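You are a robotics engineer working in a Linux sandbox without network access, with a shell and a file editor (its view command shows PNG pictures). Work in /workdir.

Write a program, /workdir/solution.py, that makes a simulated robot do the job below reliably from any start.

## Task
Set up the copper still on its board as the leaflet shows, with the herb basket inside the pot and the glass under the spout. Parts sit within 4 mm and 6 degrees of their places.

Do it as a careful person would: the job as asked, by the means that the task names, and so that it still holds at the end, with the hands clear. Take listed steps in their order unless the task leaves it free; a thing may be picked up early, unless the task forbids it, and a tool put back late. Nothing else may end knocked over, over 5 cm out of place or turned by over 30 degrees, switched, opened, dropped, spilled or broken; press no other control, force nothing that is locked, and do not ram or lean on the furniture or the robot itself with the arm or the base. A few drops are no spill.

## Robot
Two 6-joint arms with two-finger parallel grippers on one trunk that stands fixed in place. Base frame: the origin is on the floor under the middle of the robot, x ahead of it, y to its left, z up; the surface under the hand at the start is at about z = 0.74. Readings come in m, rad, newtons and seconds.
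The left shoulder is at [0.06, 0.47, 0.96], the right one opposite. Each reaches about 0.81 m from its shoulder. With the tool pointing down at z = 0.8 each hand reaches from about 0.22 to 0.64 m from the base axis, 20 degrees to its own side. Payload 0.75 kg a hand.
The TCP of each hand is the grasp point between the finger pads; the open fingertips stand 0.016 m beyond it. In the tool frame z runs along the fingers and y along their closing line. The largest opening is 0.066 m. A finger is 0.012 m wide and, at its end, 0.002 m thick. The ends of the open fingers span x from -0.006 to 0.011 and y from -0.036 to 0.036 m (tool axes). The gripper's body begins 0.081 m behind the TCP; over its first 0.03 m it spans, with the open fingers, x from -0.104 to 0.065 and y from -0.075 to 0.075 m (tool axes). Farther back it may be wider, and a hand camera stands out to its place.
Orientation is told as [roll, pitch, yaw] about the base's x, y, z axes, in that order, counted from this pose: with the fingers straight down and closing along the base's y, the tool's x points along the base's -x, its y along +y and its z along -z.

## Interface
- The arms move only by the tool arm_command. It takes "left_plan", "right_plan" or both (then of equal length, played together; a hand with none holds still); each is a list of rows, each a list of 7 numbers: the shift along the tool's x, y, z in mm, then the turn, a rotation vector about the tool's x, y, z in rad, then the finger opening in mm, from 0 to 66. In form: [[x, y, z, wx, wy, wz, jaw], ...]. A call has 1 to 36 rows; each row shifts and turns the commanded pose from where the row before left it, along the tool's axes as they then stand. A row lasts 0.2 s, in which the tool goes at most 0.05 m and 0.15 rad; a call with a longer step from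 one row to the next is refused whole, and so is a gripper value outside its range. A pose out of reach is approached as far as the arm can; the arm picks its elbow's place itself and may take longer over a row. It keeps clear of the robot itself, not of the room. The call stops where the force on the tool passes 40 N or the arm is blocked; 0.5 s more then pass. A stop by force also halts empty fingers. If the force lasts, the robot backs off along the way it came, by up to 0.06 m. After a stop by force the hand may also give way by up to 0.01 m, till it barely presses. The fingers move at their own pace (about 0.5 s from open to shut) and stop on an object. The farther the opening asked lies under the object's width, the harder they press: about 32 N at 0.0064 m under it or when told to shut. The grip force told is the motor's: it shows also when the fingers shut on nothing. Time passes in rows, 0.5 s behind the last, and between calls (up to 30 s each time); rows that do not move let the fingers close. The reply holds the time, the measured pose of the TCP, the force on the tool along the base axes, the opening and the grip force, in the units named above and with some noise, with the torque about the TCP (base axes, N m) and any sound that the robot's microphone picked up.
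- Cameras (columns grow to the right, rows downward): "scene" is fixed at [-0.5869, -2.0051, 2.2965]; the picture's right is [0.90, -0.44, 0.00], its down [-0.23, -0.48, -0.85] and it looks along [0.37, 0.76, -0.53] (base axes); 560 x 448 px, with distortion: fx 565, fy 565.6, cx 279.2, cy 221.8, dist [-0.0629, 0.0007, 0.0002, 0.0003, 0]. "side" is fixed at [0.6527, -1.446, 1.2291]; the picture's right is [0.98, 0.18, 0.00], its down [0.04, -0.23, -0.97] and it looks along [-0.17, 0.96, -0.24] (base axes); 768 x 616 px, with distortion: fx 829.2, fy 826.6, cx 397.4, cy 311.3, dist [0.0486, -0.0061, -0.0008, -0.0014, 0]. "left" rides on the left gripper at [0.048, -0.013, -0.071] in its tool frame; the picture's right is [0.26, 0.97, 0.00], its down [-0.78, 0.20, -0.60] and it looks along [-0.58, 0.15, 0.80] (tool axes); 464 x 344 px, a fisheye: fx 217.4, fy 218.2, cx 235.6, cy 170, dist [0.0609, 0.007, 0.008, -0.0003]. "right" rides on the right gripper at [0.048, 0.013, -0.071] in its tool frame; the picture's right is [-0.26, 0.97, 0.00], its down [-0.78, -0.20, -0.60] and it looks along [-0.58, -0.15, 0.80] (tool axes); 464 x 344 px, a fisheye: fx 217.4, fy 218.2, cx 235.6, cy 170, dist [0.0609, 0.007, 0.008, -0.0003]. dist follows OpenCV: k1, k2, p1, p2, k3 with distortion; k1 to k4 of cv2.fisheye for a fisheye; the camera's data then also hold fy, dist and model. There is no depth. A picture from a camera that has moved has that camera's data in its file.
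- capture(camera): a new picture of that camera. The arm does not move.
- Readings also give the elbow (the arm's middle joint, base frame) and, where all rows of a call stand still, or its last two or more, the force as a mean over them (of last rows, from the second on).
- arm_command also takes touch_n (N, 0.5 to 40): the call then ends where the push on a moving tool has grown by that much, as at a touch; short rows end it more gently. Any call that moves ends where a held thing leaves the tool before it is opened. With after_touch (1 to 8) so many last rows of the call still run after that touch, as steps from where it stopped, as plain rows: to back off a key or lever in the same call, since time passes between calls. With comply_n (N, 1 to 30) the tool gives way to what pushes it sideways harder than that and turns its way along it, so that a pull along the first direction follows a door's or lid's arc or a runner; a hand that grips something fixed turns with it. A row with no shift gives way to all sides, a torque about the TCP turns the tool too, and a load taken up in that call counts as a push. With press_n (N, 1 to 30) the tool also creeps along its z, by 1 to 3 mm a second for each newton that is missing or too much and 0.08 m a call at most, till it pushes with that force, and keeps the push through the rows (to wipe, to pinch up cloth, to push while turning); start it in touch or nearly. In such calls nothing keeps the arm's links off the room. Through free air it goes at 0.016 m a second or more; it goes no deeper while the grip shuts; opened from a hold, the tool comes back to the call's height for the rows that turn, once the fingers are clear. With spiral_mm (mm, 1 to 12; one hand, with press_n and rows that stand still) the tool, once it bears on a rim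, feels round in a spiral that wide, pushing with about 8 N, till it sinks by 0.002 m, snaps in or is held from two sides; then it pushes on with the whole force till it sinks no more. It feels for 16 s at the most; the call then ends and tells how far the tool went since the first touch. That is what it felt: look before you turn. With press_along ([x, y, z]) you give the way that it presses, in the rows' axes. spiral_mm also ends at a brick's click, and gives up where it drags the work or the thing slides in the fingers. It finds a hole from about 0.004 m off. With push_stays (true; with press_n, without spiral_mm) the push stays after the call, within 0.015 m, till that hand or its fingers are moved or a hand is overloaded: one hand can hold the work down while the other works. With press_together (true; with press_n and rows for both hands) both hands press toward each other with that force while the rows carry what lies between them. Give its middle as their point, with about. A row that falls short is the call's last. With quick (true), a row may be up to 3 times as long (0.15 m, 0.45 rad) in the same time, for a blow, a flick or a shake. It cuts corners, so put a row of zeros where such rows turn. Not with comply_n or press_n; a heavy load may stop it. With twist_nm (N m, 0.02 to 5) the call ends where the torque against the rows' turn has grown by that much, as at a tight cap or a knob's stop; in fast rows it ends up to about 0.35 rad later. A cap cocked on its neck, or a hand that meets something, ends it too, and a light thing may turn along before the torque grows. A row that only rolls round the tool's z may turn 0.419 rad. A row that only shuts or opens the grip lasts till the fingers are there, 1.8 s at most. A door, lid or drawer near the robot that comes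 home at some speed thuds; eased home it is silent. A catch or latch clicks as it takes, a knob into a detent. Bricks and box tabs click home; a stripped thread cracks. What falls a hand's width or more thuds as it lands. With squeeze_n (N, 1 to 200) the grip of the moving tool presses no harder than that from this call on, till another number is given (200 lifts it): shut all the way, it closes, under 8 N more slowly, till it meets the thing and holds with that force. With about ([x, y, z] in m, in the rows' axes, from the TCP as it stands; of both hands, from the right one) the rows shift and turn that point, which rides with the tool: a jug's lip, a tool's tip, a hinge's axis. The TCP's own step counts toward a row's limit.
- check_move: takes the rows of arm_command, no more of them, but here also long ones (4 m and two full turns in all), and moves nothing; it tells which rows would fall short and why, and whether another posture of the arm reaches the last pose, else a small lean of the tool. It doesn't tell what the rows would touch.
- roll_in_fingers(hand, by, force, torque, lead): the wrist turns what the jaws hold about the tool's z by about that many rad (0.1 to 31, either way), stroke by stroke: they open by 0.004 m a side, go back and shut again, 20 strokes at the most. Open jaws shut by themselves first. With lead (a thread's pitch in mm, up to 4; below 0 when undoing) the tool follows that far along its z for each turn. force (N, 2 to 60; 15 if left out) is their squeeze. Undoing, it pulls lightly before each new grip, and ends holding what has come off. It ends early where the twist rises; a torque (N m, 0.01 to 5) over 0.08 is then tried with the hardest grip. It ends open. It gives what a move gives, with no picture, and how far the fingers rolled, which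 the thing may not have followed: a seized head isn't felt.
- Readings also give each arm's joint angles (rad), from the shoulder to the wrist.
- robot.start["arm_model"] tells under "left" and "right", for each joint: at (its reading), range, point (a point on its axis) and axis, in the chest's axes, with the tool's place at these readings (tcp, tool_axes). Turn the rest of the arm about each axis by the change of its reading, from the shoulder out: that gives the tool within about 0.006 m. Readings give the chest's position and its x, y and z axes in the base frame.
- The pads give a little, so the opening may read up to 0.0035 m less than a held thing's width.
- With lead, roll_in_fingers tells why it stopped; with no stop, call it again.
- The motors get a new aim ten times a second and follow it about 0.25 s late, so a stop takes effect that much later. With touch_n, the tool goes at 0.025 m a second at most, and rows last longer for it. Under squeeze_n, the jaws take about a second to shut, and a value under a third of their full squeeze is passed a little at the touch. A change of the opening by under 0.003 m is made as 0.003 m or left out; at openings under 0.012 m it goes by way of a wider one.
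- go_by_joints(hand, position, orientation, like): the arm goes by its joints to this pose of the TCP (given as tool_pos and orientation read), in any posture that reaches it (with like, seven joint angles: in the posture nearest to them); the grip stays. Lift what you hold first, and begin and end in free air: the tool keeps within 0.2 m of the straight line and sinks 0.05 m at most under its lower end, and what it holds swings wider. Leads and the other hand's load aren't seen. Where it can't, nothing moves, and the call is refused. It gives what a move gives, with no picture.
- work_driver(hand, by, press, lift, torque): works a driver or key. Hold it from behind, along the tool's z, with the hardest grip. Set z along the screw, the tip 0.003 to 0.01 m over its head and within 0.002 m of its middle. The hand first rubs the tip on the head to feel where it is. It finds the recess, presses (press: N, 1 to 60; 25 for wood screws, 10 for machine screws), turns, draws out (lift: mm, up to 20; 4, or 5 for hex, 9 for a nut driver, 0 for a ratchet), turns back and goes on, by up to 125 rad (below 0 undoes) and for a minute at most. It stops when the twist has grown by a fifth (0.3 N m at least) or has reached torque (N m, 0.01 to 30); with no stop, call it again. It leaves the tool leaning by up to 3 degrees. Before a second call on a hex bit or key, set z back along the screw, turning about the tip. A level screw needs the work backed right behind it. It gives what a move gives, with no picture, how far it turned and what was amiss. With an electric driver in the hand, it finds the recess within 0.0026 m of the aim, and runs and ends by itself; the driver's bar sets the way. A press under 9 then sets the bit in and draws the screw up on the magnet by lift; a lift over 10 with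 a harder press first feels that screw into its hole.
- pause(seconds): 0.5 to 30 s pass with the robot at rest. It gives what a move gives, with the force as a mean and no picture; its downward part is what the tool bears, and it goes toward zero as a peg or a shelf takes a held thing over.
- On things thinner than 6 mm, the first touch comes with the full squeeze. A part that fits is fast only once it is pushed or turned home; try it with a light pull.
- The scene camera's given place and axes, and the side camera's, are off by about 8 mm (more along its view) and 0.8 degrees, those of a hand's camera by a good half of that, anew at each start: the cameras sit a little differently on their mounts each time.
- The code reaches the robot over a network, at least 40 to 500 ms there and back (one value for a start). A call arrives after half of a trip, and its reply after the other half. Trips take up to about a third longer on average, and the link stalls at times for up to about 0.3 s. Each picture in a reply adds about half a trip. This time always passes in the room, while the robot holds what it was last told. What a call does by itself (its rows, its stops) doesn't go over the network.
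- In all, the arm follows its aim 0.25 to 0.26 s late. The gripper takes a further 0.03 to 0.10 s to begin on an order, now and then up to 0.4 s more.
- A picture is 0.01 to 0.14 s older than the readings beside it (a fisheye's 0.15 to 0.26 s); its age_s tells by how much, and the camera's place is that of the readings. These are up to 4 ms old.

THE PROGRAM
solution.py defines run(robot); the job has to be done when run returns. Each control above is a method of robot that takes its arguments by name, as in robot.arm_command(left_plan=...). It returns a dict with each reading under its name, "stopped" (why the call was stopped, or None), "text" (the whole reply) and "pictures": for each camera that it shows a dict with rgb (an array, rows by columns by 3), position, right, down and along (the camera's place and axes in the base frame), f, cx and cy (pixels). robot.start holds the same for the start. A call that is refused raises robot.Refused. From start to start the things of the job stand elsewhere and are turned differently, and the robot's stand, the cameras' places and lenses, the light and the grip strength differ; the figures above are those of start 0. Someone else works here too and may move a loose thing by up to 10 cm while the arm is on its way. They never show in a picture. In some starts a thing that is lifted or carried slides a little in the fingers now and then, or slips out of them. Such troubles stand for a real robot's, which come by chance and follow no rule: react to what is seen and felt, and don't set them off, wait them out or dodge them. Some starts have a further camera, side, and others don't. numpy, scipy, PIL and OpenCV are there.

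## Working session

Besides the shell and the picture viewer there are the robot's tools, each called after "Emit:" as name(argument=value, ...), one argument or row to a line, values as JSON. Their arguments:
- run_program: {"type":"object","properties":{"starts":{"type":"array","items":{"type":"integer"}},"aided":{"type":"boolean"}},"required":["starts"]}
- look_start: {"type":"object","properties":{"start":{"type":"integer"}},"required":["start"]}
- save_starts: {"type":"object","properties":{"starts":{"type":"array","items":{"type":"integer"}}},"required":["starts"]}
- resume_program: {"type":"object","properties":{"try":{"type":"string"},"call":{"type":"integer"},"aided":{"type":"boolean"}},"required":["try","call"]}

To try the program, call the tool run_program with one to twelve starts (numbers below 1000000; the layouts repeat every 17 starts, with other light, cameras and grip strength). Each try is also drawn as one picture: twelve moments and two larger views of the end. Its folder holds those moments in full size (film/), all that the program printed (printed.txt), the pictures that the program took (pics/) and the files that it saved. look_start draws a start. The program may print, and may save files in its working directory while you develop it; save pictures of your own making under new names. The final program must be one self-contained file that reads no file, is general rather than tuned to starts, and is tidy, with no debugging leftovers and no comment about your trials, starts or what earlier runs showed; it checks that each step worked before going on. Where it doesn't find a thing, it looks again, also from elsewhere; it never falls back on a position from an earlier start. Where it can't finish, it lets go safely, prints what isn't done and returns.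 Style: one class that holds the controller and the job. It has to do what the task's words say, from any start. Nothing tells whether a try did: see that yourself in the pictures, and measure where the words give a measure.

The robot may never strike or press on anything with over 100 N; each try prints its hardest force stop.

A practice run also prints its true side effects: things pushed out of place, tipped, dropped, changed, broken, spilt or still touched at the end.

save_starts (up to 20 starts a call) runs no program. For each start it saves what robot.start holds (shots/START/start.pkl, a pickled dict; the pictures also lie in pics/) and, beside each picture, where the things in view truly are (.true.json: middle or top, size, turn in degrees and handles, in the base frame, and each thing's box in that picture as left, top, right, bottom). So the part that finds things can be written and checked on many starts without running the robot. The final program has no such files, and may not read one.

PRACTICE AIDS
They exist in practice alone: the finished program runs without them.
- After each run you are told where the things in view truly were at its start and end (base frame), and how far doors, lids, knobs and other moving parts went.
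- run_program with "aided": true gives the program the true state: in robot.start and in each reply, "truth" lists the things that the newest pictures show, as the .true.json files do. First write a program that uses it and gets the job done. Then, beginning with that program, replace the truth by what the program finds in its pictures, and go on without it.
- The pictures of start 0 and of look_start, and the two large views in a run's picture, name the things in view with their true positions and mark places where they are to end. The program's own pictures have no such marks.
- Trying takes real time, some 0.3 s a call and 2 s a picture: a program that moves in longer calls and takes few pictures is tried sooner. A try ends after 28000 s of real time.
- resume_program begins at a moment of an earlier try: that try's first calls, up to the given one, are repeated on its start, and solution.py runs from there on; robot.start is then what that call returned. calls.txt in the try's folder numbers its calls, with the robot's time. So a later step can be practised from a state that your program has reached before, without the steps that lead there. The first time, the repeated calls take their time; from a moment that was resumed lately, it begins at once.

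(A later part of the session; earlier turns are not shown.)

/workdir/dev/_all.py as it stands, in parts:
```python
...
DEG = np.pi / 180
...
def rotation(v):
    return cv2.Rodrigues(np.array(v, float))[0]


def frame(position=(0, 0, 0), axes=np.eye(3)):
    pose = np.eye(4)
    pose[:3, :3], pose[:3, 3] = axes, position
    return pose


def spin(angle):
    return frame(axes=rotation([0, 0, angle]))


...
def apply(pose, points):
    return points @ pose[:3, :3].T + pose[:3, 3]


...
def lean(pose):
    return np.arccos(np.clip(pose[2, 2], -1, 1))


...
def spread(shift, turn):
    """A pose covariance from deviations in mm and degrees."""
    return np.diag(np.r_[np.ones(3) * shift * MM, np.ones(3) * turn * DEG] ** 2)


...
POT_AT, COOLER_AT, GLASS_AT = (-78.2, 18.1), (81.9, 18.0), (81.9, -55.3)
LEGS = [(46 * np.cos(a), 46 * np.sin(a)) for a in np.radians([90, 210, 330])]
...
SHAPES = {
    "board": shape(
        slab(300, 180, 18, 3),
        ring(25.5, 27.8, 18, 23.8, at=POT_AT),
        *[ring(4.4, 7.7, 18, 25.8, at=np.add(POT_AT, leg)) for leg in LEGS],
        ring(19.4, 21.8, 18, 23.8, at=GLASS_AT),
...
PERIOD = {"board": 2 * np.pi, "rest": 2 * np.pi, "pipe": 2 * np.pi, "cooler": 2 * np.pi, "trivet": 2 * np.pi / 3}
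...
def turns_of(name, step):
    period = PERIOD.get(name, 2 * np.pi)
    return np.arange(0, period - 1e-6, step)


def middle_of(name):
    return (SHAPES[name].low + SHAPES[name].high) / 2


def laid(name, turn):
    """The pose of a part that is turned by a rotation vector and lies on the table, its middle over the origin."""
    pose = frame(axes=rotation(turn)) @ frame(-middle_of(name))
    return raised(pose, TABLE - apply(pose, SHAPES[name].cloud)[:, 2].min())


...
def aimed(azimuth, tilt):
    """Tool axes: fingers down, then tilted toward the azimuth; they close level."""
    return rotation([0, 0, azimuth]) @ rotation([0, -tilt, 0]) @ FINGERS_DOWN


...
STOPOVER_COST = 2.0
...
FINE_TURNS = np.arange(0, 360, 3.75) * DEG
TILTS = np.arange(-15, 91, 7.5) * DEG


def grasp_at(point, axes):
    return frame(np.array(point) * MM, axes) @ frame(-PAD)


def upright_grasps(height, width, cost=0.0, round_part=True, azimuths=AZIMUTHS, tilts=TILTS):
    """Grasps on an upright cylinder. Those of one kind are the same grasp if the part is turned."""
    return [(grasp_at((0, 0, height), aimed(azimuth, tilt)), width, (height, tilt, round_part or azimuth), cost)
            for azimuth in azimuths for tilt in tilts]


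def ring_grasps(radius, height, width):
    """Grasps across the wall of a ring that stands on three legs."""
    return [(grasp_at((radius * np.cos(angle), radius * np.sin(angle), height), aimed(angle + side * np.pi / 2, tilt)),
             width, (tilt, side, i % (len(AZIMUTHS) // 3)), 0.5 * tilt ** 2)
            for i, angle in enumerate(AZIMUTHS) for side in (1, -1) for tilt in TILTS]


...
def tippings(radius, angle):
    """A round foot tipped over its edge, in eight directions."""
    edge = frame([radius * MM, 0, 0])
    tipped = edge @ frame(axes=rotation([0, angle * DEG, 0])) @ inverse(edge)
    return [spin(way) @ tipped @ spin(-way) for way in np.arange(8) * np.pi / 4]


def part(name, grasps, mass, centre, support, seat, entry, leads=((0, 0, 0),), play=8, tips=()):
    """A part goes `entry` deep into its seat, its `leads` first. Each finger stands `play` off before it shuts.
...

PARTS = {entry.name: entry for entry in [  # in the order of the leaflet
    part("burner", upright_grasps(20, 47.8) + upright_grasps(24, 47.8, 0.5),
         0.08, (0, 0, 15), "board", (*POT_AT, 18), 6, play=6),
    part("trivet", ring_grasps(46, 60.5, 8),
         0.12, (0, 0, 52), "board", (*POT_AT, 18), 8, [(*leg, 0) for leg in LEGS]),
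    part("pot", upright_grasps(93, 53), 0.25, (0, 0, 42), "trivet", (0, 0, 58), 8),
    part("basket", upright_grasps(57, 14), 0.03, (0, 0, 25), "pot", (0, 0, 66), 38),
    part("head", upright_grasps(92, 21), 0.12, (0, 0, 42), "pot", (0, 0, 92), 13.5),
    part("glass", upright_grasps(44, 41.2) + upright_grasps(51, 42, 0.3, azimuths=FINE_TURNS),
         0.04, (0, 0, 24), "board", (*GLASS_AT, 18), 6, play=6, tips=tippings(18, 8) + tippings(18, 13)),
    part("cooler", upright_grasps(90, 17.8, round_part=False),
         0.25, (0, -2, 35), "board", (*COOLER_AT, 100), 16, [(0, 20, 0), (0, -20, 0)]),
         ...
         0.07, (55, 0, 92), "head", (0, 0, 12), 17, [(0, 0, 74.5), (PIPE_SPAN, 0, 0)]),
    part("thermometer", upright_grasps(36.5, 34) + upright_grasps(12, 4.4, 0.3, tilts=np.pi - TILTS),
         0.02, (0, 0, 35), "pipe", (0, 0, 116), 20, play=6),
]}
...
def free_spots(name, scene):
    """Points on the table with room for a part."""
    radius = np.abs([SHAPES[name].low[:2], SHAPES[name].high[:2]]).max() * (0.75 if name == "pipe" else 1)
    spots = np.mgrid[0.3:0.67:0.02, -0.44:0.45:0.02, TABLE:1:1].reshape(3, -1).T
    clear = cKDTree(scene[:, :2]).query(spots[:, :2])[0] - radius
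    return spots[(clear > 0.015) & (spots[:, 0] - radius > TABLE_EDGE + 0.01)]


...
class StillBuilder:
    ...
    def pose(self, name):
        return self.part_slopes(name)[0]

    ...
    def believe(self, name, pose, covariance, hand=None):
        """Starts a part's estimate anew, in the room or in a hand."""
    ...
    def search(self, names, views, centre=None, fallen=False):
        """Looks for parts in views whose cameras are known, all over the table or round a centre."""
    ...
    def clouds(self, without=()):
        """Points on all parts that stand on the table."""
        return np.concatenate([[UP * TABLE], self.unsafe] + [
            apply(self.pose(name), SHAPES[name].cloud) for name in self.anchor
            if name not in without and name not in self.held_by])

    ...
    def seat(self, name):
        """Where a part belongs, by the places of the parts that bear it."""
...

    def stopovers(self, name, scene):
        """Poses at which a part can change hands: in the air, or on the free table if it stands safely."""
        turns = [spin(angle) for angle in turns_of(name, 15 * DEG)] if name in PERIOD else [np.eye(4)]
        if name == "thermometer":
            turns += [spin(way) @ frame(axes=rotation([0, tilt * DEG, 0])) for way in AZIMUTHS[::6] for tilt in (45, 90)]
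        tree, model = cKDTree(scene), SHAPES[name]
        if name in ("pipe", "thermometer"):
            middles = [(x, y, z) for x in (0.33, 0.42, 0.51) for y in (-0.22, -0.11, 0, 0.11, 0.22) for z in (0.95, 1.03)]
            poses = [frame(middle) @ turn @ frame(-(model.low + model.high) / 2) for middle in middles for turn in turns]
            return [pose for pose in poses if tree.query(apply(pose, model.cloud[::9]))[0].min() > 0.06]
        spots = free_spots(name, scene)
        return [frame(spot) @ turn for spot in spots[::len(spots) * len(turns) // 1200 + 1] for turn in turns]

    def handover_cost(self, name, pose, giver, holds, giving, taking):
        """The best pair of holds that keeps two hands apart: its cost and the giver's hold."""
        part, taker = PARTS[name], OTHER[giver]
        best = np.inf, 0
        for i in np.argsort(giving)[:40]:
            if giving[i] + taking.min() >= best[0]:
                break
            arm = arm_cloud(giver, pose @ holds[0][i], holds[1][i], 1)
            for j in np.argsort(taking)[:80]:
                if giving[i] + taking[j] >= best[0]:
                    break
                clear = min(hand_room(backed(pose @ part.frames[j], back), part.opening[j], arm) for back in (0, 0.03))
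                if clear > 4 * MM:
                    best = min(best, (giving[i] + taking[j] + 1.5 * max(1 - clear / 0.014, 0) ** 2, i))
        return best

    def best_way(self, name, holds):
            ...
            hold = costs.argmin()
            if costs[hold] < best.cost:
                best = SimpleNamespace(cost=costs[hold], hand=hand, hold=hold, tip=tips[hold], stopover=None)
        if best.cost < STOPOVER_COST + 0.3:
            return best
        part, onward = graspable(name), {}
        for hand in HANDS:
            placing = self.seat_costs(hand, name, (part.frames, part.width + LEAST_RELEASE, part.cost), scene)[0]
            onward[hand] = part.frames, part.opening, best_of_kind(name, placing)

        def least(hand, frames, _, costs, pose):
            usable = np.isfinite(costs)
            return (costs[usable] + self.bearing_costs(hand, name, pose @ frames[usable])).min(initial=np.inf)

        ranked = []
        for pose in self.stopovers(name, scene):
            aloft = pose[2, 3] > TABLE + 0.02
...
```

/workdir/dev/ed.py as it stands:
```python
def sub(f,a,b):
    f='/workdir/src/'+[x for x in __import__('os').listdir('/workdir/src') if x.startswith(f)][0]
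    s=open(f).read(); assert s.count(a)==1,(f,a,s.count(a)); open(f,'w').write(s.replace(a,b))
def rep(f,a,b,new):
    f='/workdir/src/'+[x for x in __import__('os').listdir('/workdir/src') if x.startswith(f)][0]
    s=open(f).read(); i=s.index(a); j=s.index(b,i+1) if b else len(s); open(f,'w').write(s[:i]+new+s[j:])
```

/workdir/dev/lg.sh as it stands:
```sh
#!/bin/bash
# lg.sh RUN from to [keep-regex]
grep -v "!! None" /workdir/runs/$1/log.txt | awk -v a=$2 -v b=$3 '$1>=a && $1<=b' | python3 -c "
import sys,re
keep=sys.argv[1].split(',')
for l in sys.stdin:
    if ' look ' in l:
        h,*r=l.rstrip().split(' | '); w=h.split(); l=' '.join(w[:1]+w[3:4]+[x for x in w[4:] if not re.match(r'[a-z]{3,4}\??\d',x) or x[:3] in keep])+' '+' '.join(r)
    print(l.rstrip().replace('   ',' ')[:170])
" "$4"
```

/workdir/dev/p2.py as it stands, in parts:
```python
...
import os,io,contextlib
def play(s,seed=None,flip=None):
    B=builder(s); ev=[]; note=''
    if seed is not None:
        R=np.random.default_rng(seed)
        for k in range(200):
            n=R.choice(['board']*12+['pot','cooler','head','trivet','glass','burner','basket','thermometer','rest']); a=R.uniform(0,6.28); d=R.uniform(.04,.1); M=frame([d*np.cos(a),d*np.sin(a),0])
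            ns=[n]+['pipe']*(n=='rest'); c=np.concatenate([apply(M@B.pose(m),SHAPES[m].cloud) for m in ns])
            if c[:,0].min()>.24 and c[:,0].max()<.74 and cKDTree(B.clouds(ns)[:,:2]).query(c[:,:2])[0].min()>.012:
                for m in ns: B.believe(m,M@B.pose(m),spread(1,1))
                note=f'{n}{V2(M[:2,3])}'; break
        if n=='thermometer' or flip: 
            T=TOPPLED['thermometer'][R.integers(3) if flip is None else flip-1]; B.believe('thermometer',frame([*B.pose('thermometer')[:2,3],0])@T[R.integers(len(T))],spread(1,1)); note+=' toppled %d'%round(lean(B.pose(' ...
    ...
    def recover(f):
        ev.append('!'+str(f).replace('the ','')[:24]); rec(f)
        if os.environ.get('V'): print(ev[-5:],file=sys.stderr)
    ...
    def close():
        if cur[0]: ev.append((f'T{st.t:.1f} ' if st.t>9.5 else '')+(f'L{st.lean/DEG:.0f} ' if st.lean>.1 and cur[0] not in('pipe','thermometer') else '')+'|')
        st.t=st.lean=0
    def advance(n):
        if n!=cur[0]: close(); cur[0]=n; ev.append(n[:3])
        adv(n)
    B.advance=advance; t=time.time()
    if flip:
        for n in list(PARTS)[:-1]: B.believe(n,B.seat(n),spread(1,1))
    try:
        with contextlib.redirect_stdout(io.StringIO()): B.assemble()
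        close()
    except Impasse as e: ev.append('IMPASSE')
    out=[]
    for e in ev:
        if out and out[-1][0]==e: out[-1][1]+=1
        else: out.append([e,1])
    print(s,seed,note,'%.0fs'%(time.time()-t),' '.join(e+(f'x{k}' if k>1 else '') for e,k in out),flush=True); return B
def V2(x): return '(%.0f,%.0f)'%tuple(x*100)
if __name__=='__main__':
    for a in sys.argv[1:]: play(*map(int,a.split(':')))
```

View /workdir/dev/a.png

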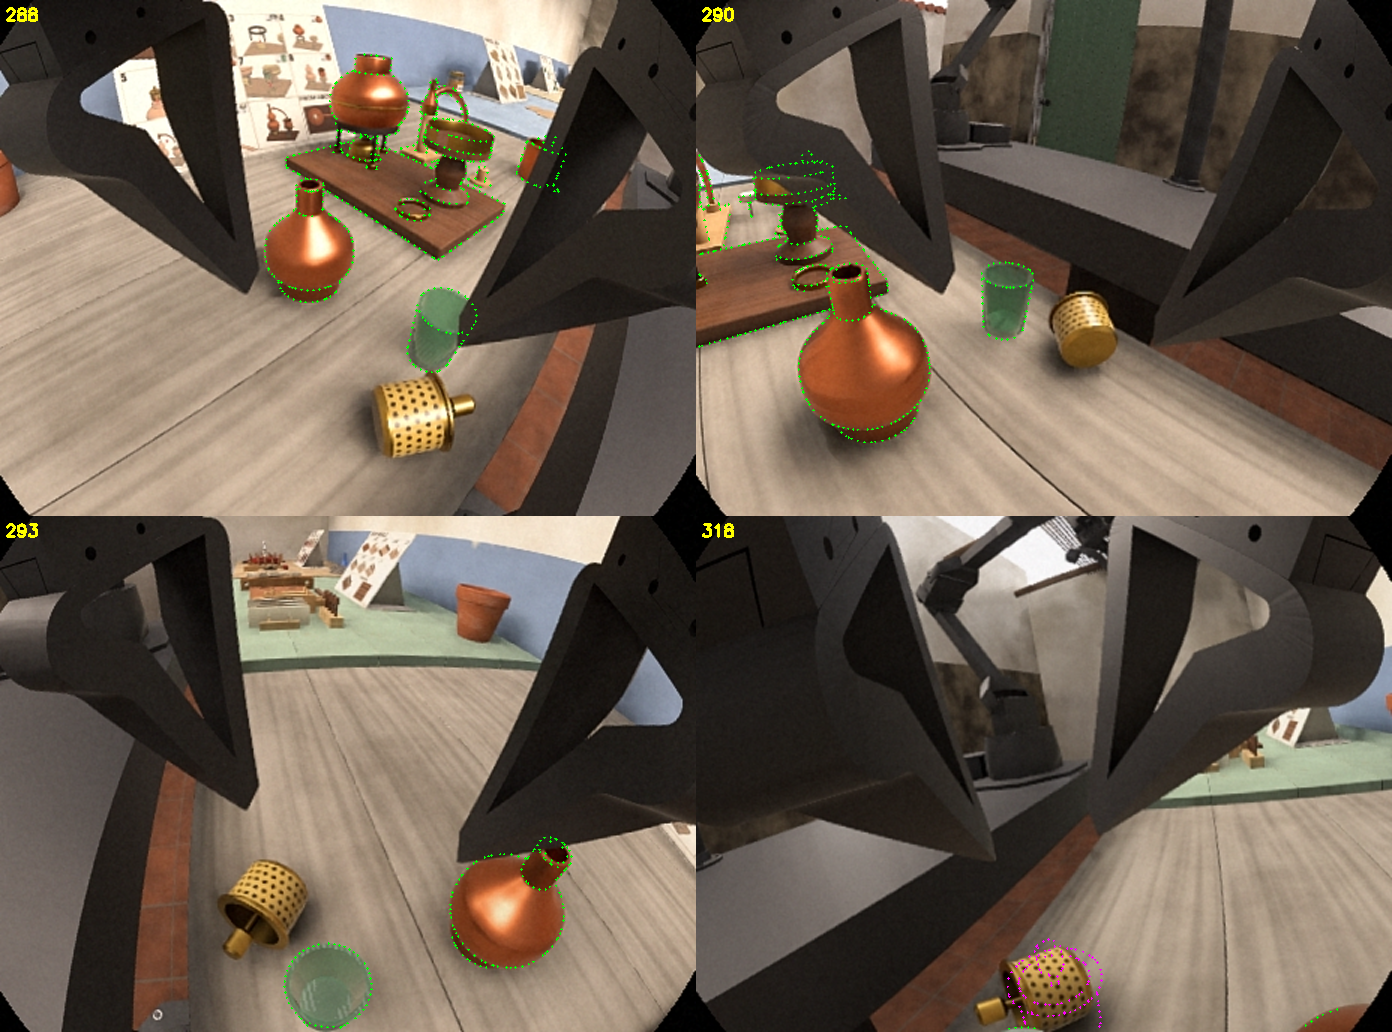

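```bash
cd /workdir/dev; export OMP_NUM_THREADS=1 OPENBLAS_NUM_THREADS=1; cat > e3.py <<'E'
from ed import *
sub('5_','''TILTS = np.arange(-15, 91, 7.5) * DEG
''','''TILTS = np.arange(-15, 91, 7.5) * DEG
RESCUE = 1.5  # the cost of a grasp that is meant for a part that has fallen over
''')
sub('5_','''def ring_grasps(radius, height, width):
    """Grasps across the wall of a ring that stands on three legs."""
    return [(grasp_at((radius * np.cos(angle), radius * np.sin(angle), height), aimed(angle + side * np.pi / 2, tilt)),
             width, (tilt, side, i % (len(AZIMUTHS) // 3)), 0.5 * tilt ** 2)
            for i, angle in enumerate(AZIMUTHS) for side in (1, -1) for tilt in TILTS]
''','''def rescue_grasps(height, width):
    """Grasps on a cylinder from its side and from its foot."""
    return upright_grasps(height, width, RESCUE, azimuths=AZIMUTHS[::2], tilts=np.arange(60, 181, 15) * DEG)


def ring_grasps(radius, height, width, tilts=TILTS):
    """Grasps across the wall of a ring that stands on three legs."""
    return [(grasp_at((radius * np.cos(angle), radius * np.sin(angle), height), aimed(angle + side * np.pi / 2, tilt)),
             width, (tilt, side, i % (len(AZIMUTHS) // 3)), min(0.5 * tilt ** 2, RESCUE))
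            for i, angle in enumerate(AZIMUTHS) for side in (1, -1) for tilt in tilts]
''')
rep('5_','PARTS = {entry','    part("cooler"','''PARTS = {entry.name: entry for entry in [  # in the order of the leaflet
    part("burner", upright_grasps(20, 47.8) + upright_grasps(24, 47.8, 0.5) + rescue_grasps(10, 47.8),
         0.08, (0, 0, 15), "board", (*POT_AT, 18), 6, play=6),
    part("trivet", ring_grasps(46, 60.5, 8) + ring_grasps(46, 57, 8, np.radians([120, 150, 180])),
         0.12, (0, 0, 52), "board", (*POT_AT, 18), 8, [(*leg, 0) for leg in LEGS]),
    part("pot", upright_grasps(93, 53) + rescue_grasps(95, 53), 0.25, (0, 0, 42), "trivet", (0, 0, 58), 8),
    part("basket", upright_grasps(57, 14) + rescue_grasps(17, 46.4), 0.03, (0, 0, 25), "pot", (0, 0, 66), 38),
    part("head", upright_grasps(92, 21) + rescue_grasps(94, 21), 0.12, (0, 0, 42), "pot", (0, 0, 92), 13.5),
    part("glass", upright_grasps(44, 41.2) + upright_grasps(51, 42, 0.3, azimuths=FINE_TURNS) + rescue_grasps(12, 37.6),
         0.04, (0, 0, 24), "board", (*GLASS_AT, 18), 6, play=6, tips=tippings(18, 8) + tippings(18, 13)),
''')
sub('5_','''upright_grasps(12, 4.4, 0.3, tilts=np.pi - TILTS),
         0.02,''','''rescue_grasps(12, 4.4),
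         0.02,''')
rep('6d','    def stopovers','    def handover_cost','''    def is_toppled(self, name):
        return lean(self.pose(name)) > 35 * DEG

    def stopovers(self, name, scene):
        """Poses at which a part can change hands: on the free table if it stands safely, or in the air."""
        turns = [spin(angle) for angle in turns_of(name, 15 * DEG)] if name in PERIOD else [np.eye(4)]
        poses, unsteady = [], name in ("pipe", "thermometer")
        if not unsteady:
            spots = free_spots(name, scene)
            poses = [frame(spot) @ turn for spot in spots[::len(spots) * len(turns) // 1200 + 1] for turn in turns]
        if self.is_toppled(name):
            turns += [spin(way) @ frame(axes=rotation([0, tilt * DEG, 0])) for way in AZIMUTHS[::6] for tilt in (45, 90)]
        if unsteady or self.is_toppled(name):
            tree, middles = cKDTree(scene), product((0.33, 0.42, 0.51), (-0.22, -0.11, 0, 0.11, 0.22), (0.95, 1.03))
            aloft = [frame(middle) @ turn @ frame(-middle_of(name)) for middle in middles for turn in turns]
            poses += [pose for pose in aloft if tree.query(apply(pose, SHAPES[name].cloud[::9]))[0].min() > 0.06]
        return poses

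''')
sub('6d','''            onward[hand] = part.frames''','''            if self.is_toppled(name):  # once it is in a common grasp, it may stop over again
                placing = np.minimum(placing, np.where(part.cost < RESCUE, part.cost + 2 * STOPOVER_COST, np.inf))
            onward[hand] = part.frames''')
E
python e3.py; python - <<'E'
s=open('/workdir/dev/p2.py').read()
s=s.replace("def play(s,seed=None,flip=None):","LEANS=dict(burner=[90,180],trivet=[90,180],pot=[90,112],basket=[84],head=[65,115],glass=[94,180],cooler=[90],pipe=[90,-90],thermometer=[64,90,180])\ndef play(s,seed=None,flip=None,fall=None):")
s=s.replace("    if seed is not None:\n","""    if fall:
        R=np.random.default_rng(seed); names=list(PARTS); k=names.index(fall)
        for n in names[:k]: B.believe(n,B.seat(n),spread(1,1))
        a=B.pose(fall)[:2,3]; b=B.seat(fall)[:2,3]; L=R.choice(LEANS[fall])
        for _ in range(500):
            P=frame([*(a+(b-a)*R.uniform(0,.7)+R.normal(size=2)*.04),0])@spin(R.uniform(0,6.28))@laid(fall,[L*DEG,0,0]); c=apply(P,SHAPES[fall].cloud)
            if c[:,0].min()>.23 and c[:,0].max()<.74 and cKDTree(B.clouds([fall])[:,:2]).query(c[:,:2])[0].min()>.003: break
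        B.believe(fall,P,spread(1,1)); note=f'{L} at {V2(P[:2,3])}'
    elif seed is not None:
""")
s=s.replace("        if n!=cur[0]: close()","        if fall and n!=fall: raise Done\n        if n!=cur[0]: close()")
s=s.replace("    except Impasse as e:","    except Done: pass\n    except Impasse as e:").replace("def V2(","class Done(Exception): pass\ndef V2(")
s=s.replace("        ev.append('!'+","        if fall and 'no hand' in str(f) and sum('no hand' in e for e in ev)>0: raise Impasse\n        ev.append('!'+")
s=s.replace("    for a in sys.argv[1:]: play(*map(int,a.split(':')))","    for a in sys.argv[1:]:\n        if a in PARTS:\n            for s in range(0,17,2): play(s,s+7*len(a),fall=a)\n        else: play(*map(int,a.split(':')))")
open('/workdir/dev/p2.py','w').write(s)
E
cd ..; (python dev/p2.py burner basket head cooler > dev/p2a.txt 2>&1 &) ; timeout 560 python dev/p2.py trivet pot glass pipe > dev/p2b.txt 2>&1; while pgrep -f p2.py >/dev/null; do sleep 3; done; cat dev/p2a.txt dev/p2b.txt | cut -c1-150
```

```text
Still running in the background as job /tmp/bash_jobs.1000/f362cfc75089 (pid 8647).
```

```bash
cd /workdir; dev/lg.sh 022_start32 508 775 the,pip | grep -v "jaw\|drive" | awk '/LET_GO/{c=4} /LOWER|PICK/{print;next} c>0{print;c--;next} {last=$0} /true/{p=$0}' | cut -c1-150 | head -50; dev/lg.sh 022_start32 545 566 the,pip | cut -c1-150
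```

```text
508 t1062 PICK right thermometer tilt 68 at (0.0 0.0 36.5) from (61.9 -11.9 74.0) q (0.4 1.0 1.3 2.0 0.7 -2.4)
550 t1152 LOWER right thermometer
559 t1163 LET_GO right thermometer
561 r pipe89 ther88 seat (0.1 1.6 0.8) lean 4.6 true z1036 tilt 4 d(1.3 -1.6 0.9)
562 t1170 INSPECT thermometer
563 r pipe89 ther78 seat (0.4 1.6 0.6) lean 4.8 true z1036 tilt 4 d(1.6 -1.6 0.6)
564 t1170 PICK left thermometer tilt 49 at (0.0 0.0 36.5) from (46.6 3.1 103.7) q (0.9 0.3 1.3 -0.1 0.7 0.0)
596 t1234 LOWER left thermometer
605 t1245 LET_GO left thermometer
607 l pipe86 ther79 seat (-0.2 -1.2 -0.7) lean 6.8 true z1036 tilt 5 d(-0.1 -5.4 -0.6)
608 t1251 INSPECT thermometer
609 l pipe85 ther76 seat (-0.0 -1.6 0.4) lean 5.6 true z1036 tilt 5 d(0.1 -5.8 0.5)
610 t1251 PICK left thermometer tilt 53 at (0.0 0.0 36.5) from (46.6 2.8 103.7) q (0.8 0.3 1.4 0.2 0.5 -0.1)
642 t1322 LOWER left thermometer
651 t1333 LET_GO left thermometer
653 l pipe93 ther78 seat (-0.6 1.0 -0.5) lean 0.7 true z1036 tilt 6 d(0.6 -4.3 -0.4)
654 t1340 INSPECT thermometer
655 l pipe90 ther77 seat (0.3 0.9 0.8) lean 4.5 true z1036 tilt 6 d(1.4 -4.4 0.9)
656 t1340 PICK left thermometer tilt 55 at (0.0 0.0 36.5) from (46.7 3.1 103.7) q (0.8 0.3 1.5 0.5 0.5 -0.7)
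698 t1419 LOWER left thermometer
707 t1430 LET_GO left thermometer
709 l pipe90 ther73 seat (0.1 0.2 0.4) lean 4.9 true z1036 tilt 7 d(1.2 -6.1 0.5)
710 t1436 INSPECT thermometer
711 l pipe89 ther82 seat (0.7 -0.5 0.9) lean 6.2 true z1036 tilt 7 d(1.7 -6.7 1.0)
712 t1436 PICK left thermometer tilt 51 at (0.0 0.0 36.5) from (46.7 2.9 103.7) q (0.8 0.3 1.4 0.0 0.6 -0.0)
758 t1526 LOWER left thermometer
767 t1537 LET_GO left thermometer
769 l pipe86 ther86 seat (0.7 0.1 0.4) lean 0.6 true z1036 tilt 0 d(0.9 -4.3 0.5)
770 t1543 INSPECT thermometer
771 l pipe86 ther76 seat (1.0 0.0 0.4) lean 0.4 true z1036 tilt 0 d(1.1 -4.4 0.5)
549 r pipe90 ther84 grip (-0.5 -0.4 37.3) w32.5 seat (-0.6 0.4 22.1) lean 0.1 true z1058 tilt 1 d(0.7 -4.8 0.3)
550 l pipe93 ther78 grip (-0.5 -0.4 37.3) w32.5 seat (-0.6 0.3 22.2) lean 0.1 true z1058 tilt 1 d(0.6 -4.8 0.3)
550 t1152 LOWER right thermometer
552 r pipe90 ther82 grip (-0.8 -0.8 37.2) w32.5 seat (0.6 0.7 14.5) lean 0.1 true z1050 tilt 1 d(0.9 -3.4 0.6)
553 l pipe94 ther76 grip (-0.5 -0.4 37.3) w32.5 seat (0.5 0.2 14.5) lean 0.2 true z1050 tilt 1 d(0.8 -3.9 0.6)
555 r pipe89 ther83 grip (-0.7 -0.8 37.3) w32.5 seat (0.4 0.3 9.2) lean 0.1 true z1045 tilt 1 d(1.7 -3.9 0.3)
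556 l pipe93 ther75 grip (-0.6 -0.7 37.3) w32.5 seat (0.4 0.1 9.3) lean 0.1 true z1045 tilt 1 d(1.6 -4.0 0.4)
558 r pipe88 ther82 grip (-0.8 -1.0 37.3) w32.5 seat (-0.1 1.5 0.6) lean 0.2 true z1036 tilt 1 d(1.1 -3.6 0.7)
559 l pipe93 ther74 grip (-0.5 -0.5 37.3) w32.5 seat (-0.3 0.9 0.6) lean 0.3 true z1036 tilt 1 d(1.0 -4.2 0.7)
559 t1163 LET_GO right thermometer
560 t1166 jaw r 46 -> 46.5 F 0.1
561 r pipe89 ther88 seat (0.1 1.6 0.8) lean 4.6 true z1036 tilt 4 d(1.3 -1.6 0.9)
562 t1170 INSPECT thermometer
563 r pipe89 ther78 seat (0.4 1.6 0.6) lean 4.8 true z1036 tilt 4 d(1.6 -1.6 0.6)
564 l pipe94 ther79 seat (0.2 1.0 0.8) lean 4.8 true z1036 tilt 4 d(1.3 -2.2 0.9)
564 t1170 PICK left thermometer tilt 49 at (0.0 0.0 36.5) from (46.6 3.1 103.7) q (0.9 0.3 1.3 -0.1 0.7 0.0)
```

```bash
cd /workdir; python - <<'E'
import glob,re
for f in sorted(glob.glob('runs/0*/log.txt')):
    L=open(f).read().split('\n')
    for i,l in enumerate(L):
        if 'LET_GO' in l and 'thermometer' in l:
            pre=[x for x in L[i-3:i] if 'look' in x]; post=[x for x in L[i:i+7] if 'look' in x and 'true' in x]
            if not pre or not post: continue
            pk=[x for x in L[:i] if 'PICK' in x][-1].split()
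            m=re.search(r'w(\S+) \| seat (\(.*?\)) lean (\S+).*z(\d+) tilt (\d+)',pre[-1])
            print(f[5:8],f[14:16],pk[3][0],pk[6],*(m.groups() if m else []),'->',re.search(r'tilt (\d+)',post[-1])[1])
E
cat dev/p2a.txt dev/p2b.txt | cut -c1-130
```

```text
014 13 r 60 32.2 (0.5 1.7 3.5) 1.4 1029 3 -> 64
014 6/ r 53 32.1 (-1.2 0.0 1.4) 0.6 1023 10 -> 180
015 12 r 60 32.5 (0.8 1.0 2.0) 1.1 1037 1 -> 0
015 3/ r 3 32.2 (-0.3 0.4 0.4) 0.2 1036 2 -> 6
015 5/ l 90 32.6 (-0.2 -0.4 2.5) 1.0 1037 1 -> 5
015 5/ l 86 32.3 (-0.7 1.2 1.7) 0.8 1037 2 -> 0
016 17 r 52 32.4 (-0.9 -1.7 -0.6) 3.9 1036 1 -> 0
016 19 l 60 32.2 (0.1 0.1 1.3) 2.6 1036 1 -> 6
016 19 l 55 32.3 (-0.2 -0.1 1.8) 0.7 1036 2 -> 6
016 19 l 56 32.2 (1.4 -0.5 0.7) 0.1 1036 1 -> 0
016 21 r 60 32.2 (-0.2 0.3 0.6) 0.9 1036 1 -> 0
016 24 r 68 32.3 (-0.8 1.2 0.3) 1.3 1036 1 -> 6
016 24 l 49 32.3 (0.2 -0.6 -1.0) 1.0 1036 6 -> 6
016 24 l 49 32.3 (0.8 -0.5 0.4) 0.9 1036 1 -> 5
016 24 l 48 32.3 (1.3 -0.2 0.4) 1.1 1036 2 -> 0
016 27 r 68 32.4 (1.5 0.0 0.4) 1.0 1036 1 -> 3
016 27 r 40 32.4 (0.0 0.3 0.8) 0.4 1036 0 -> 0
018 23 r 52 32.5 (-0.0 0.2 0.4) 0.7 1036 0 -> 4
018 31 r 45 32.1 (0.4 0.3 0.6) 0.0 1036 0 -> 0
022 22 l 48 32.6 (-0.4 -0.3 1.5) 0.2 1037 0 -> 0
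022 26 l 67 32.7 (-0.3 -0.0 0.5) 0.4 1036 1 -> 0
022 28 r 38 32.4 (-0.0 0.4 0.4) 0.3 1036 1 -> 0
022 30 r 60 32.5 (0.7 -0.2 1.5) 0.4 1037 0 -> 0
022 32 r 68 32.5 (-0.3 0.9 0.6) 0.3 1036 1 -> 4
022 32 l 49 32.2 (-0.2 -1.0 0.8) 0.4 1036 1 -> 5
022 32 l 53 32.2 (-0.3 0.8 -0.8) 0.4 1036 6 -> 6
022 32 l 55 32.5 (-0.3 -0.2 0.9) 0.0 1038 7 -> 7
022 32 l 51 32.5 (0.9 -0.2 0.5) 0.3 1036 1 -> 0
022 33 r 60 32.4 (1.7 0.1 0.9) 0.4 1036 1 -> 0
022 38 r 60 32.0 (0.6 -0.7 1.0) 0.5 1037 2 -> 0
0 42 90 at (49,18) 35s bur l0 r38
2 44 180 at (37,9) 9s bur r45 l51
4 46 180 at (57,20) 8s bur l30 r59
6 48 90 at (56,24) 5s bur l33
8 50 180 at (47,16) 11s bur l45 r52
10 52 180 at (35,13) 14s bur l0 r45
12 54 90 at (40,21) 2s bur l45
14 56 90 at (46,10) 2s bur l24
16 58 180 at (64,11) 10s bur l45 r49
0 42 84 at (71,35) 2s bas l28
2 44 84 at (57,38) 2s bas l27
4 46 84 at (69,8) 4s bas l46
6 48 84 at (36,2) 2s bas l18
8 50 84 at (62,15) 1s bas l28
10 52 84 at (43,26) 1s bas l2
12 54 84 at (46,32) 2s bas l46
14 56 84 at (56,20) 1s bas l41
16 58 84 at (30,14) 2s bas l15
0 28 115 at (65,16) 5s hea !no hand can bring head t IMPASSE
2 30 65 at (59,44) 2s hea l21
4 32 115 at (62,17) 2s hea l26
6 34 65 at (68,3) 2s hea l75
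8 36 65 at (62,32) 2s hea l52
10 38 65 at (67,14) 2s hea l50
12 40 115 at (55,16) 3s hea l27
14 42 65 at (63,-2) 5s hea l75
16 44 115 at (54,37) 3s hea l5
0 42 90 at (43,-37) 2s coo r22
2 44 90 at (38,-28) 110s coo r45 l82
4 46 90 at (40,-34) 1s coo r17
6 48 90 at (44,-47) 17s coo r61
8 50 90 at (44,-34) 2s coo r38
10 52 90 at (38,-36) 4s coo r31
12 54 90 at (35,-30) 33s coo r41 r15
0 42 90 at (41,28) 18s tri l90 !left arm finds no free w l90 r48
2 44 180 at (45,43) 20s tri l0 r45 l30
4 46 180 at (53,52) 11s tri l0 r79
6 48 90 at (45,18) 3s tri l47
8 50 180 at (43,22) 12s tri l0 r45
10 52 180 at (40,27) 15s tri l0 r45
12 54 90 at (60,32) 12s tri l60 r62
14 56 90 at (46,24) 2s tri l53
16 58 180 at (45,37) 13s tri l0 r81
0 21 90 at (50,22) 2s pot l17
2 23 90 at (44,13) 1s pot l52
4 25 112 at (45,23) 5s pot !no hand can bring pot to IMPASSE
6 27 90 at (54,25) 1s pot l17
8 29 112 at (52,22) 4s pot !no hand can bring pot to IMPASSE
10 31 112 at (58,24) 1s pot l43
12 33 112 at (44,18) 4s pot !no hand can bring pot to IMPASSE
14 35 90 at (56,16) 5s pot !no hand can bring pot to IMPASSE
16 37 90 at (37,22) 1s pot l17
0 35 94 at (31,-19) 61s gla r23 l15
2 37 94 at (40,-32) 3s gla r34
4 39 180 at (39,-10) 42s gla r45 l52
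6 41 180 at (40,8) 30s gla l45 r52
8 43 180 at (30,-18) 32s gla r30 l46
10 45 180 at (30,-9) 57s gla r60 l43
12 47 94 at (31,-15) 70s gla r19
14 49 94 at (62,-20) 59s gla r19
16 51 94 at (41,-22) 74s gla r5
```

```bash
cd /workdir; ls; ls src dev | head -100; cat dev/p2b.txt | tail -30; cat dev/cfg.py; ps aux | grep python | head
```

```text
dev
pics
runs
shots
solution.py
src
src_016
src_018
start0
dev:
_all.py
a.png
b.png
ba.pkl
ba.py
ba2.pkl
ba2.py
build.py
c.png
c1.py
cfg.py
coarse.pkl
crop.py
d1.py
d2.py
e1.py
e2.py
e3.py
ed.py
f1.py
f2.py
f3.py
f4.py
fb.py
fm.py
fr.py
fr2.py
geom.py
h1.py
k1.py
k2.py
k3.py
k4.py
lg.sh
lib.py
m0.png
m1.png
m1.py
m2.png
m2.py
m_basket.png
m_board.png
m_burner.png
m_cooler.png
m_glass.png
m_head.png
m_pipe.png
m_pot.png
m_rest.png
m_thermometer.png
m_trivet.png
off.py
p1.py
p2.py
p2a.txt
p2b.txt
p3.py
p4.py
p5.py
p6.py
par.json
q1.py
r1.py
r2.py
r3.py
s1.py
s2.py
shapes.py
sheet.py
sum.py
t1.py
t2.py
t3.py
t4.py
t5.py
t6.py
t7.py
t8.py
tail_log.py
tail_palm.py
tail_probe.py
tail_survey.py
tail_x.py
tour_005_start12.pkl
tour_005_start3.pkl
truth.py
us_005_start12_left.png
us_005_start12_right.png
us_005_start3_left.png
us_005_start3_right.png
v.py
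x1.py
x2.py
x3.py
xbase.py
y1.py
y2.py
zo.py
zoom.py
0 42 90 at (41,28) 18s tri l90 !left arm finds no free w l90 r48
2 44 180 at (45,43) 20s tri l0 r45 l30
4 46 180 at (53,52) 11s tri l0 r79
6 48 90 at (45,18) 3s tri l47
8 50 180 at (43,22) 12s tri l0 r45
10 52 180 at (40,27) 15s tri l0 r45
12 54 90 at (60,32) 12s tri l60 r62
14 56 90 at (46,24) 2s tri l53
16 58 180 at (45,37) 13s tri l0 r81
0 21 90 at (50,22) 2s pot l17
2 23 90 at (44,13) 1s pot l52
4 25 112 at (45,23) 5s pot !no hand can bring pot to IMPASSE
6 27 90 at (54,25) 1s pot l17
8 29 112 at (52,22) 4s pot !no hand can bring pot to IMPASSE
10 31 112 at (58,24) 1s pot l43
12 33 112 at (44,18) 4s pot !no hand can bring pot to IMPASSE
14 35 90 at (56,16) 5s pot !no hand can bring pot to IMPASSE
16 37 90 at (37,22) 1s pot l17
0 35 94 at (31,-19) 61s gla r23 l15
2 37 94 at (40,-32) 3s gla r34
4 39 180 at (39,-10) 42s gla r45 l52
6 41 180 at (40,8) 30s gla l45 r52
8 43 180 at (30,-18) 32s gla r30 l46
10 45 180 at (30,-9) 57s gla r60 l43
12 47 94 at (31,-15) 70s gla r19
14 49 94 at (62,-20) 59s gla r19
16 51 94 at (41,-22) 74s gla r5
CFG.update(wall=2400)
agent     9011  0.0  0.0   4320  2664 ?        S    13:48   0:00 grep python
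```

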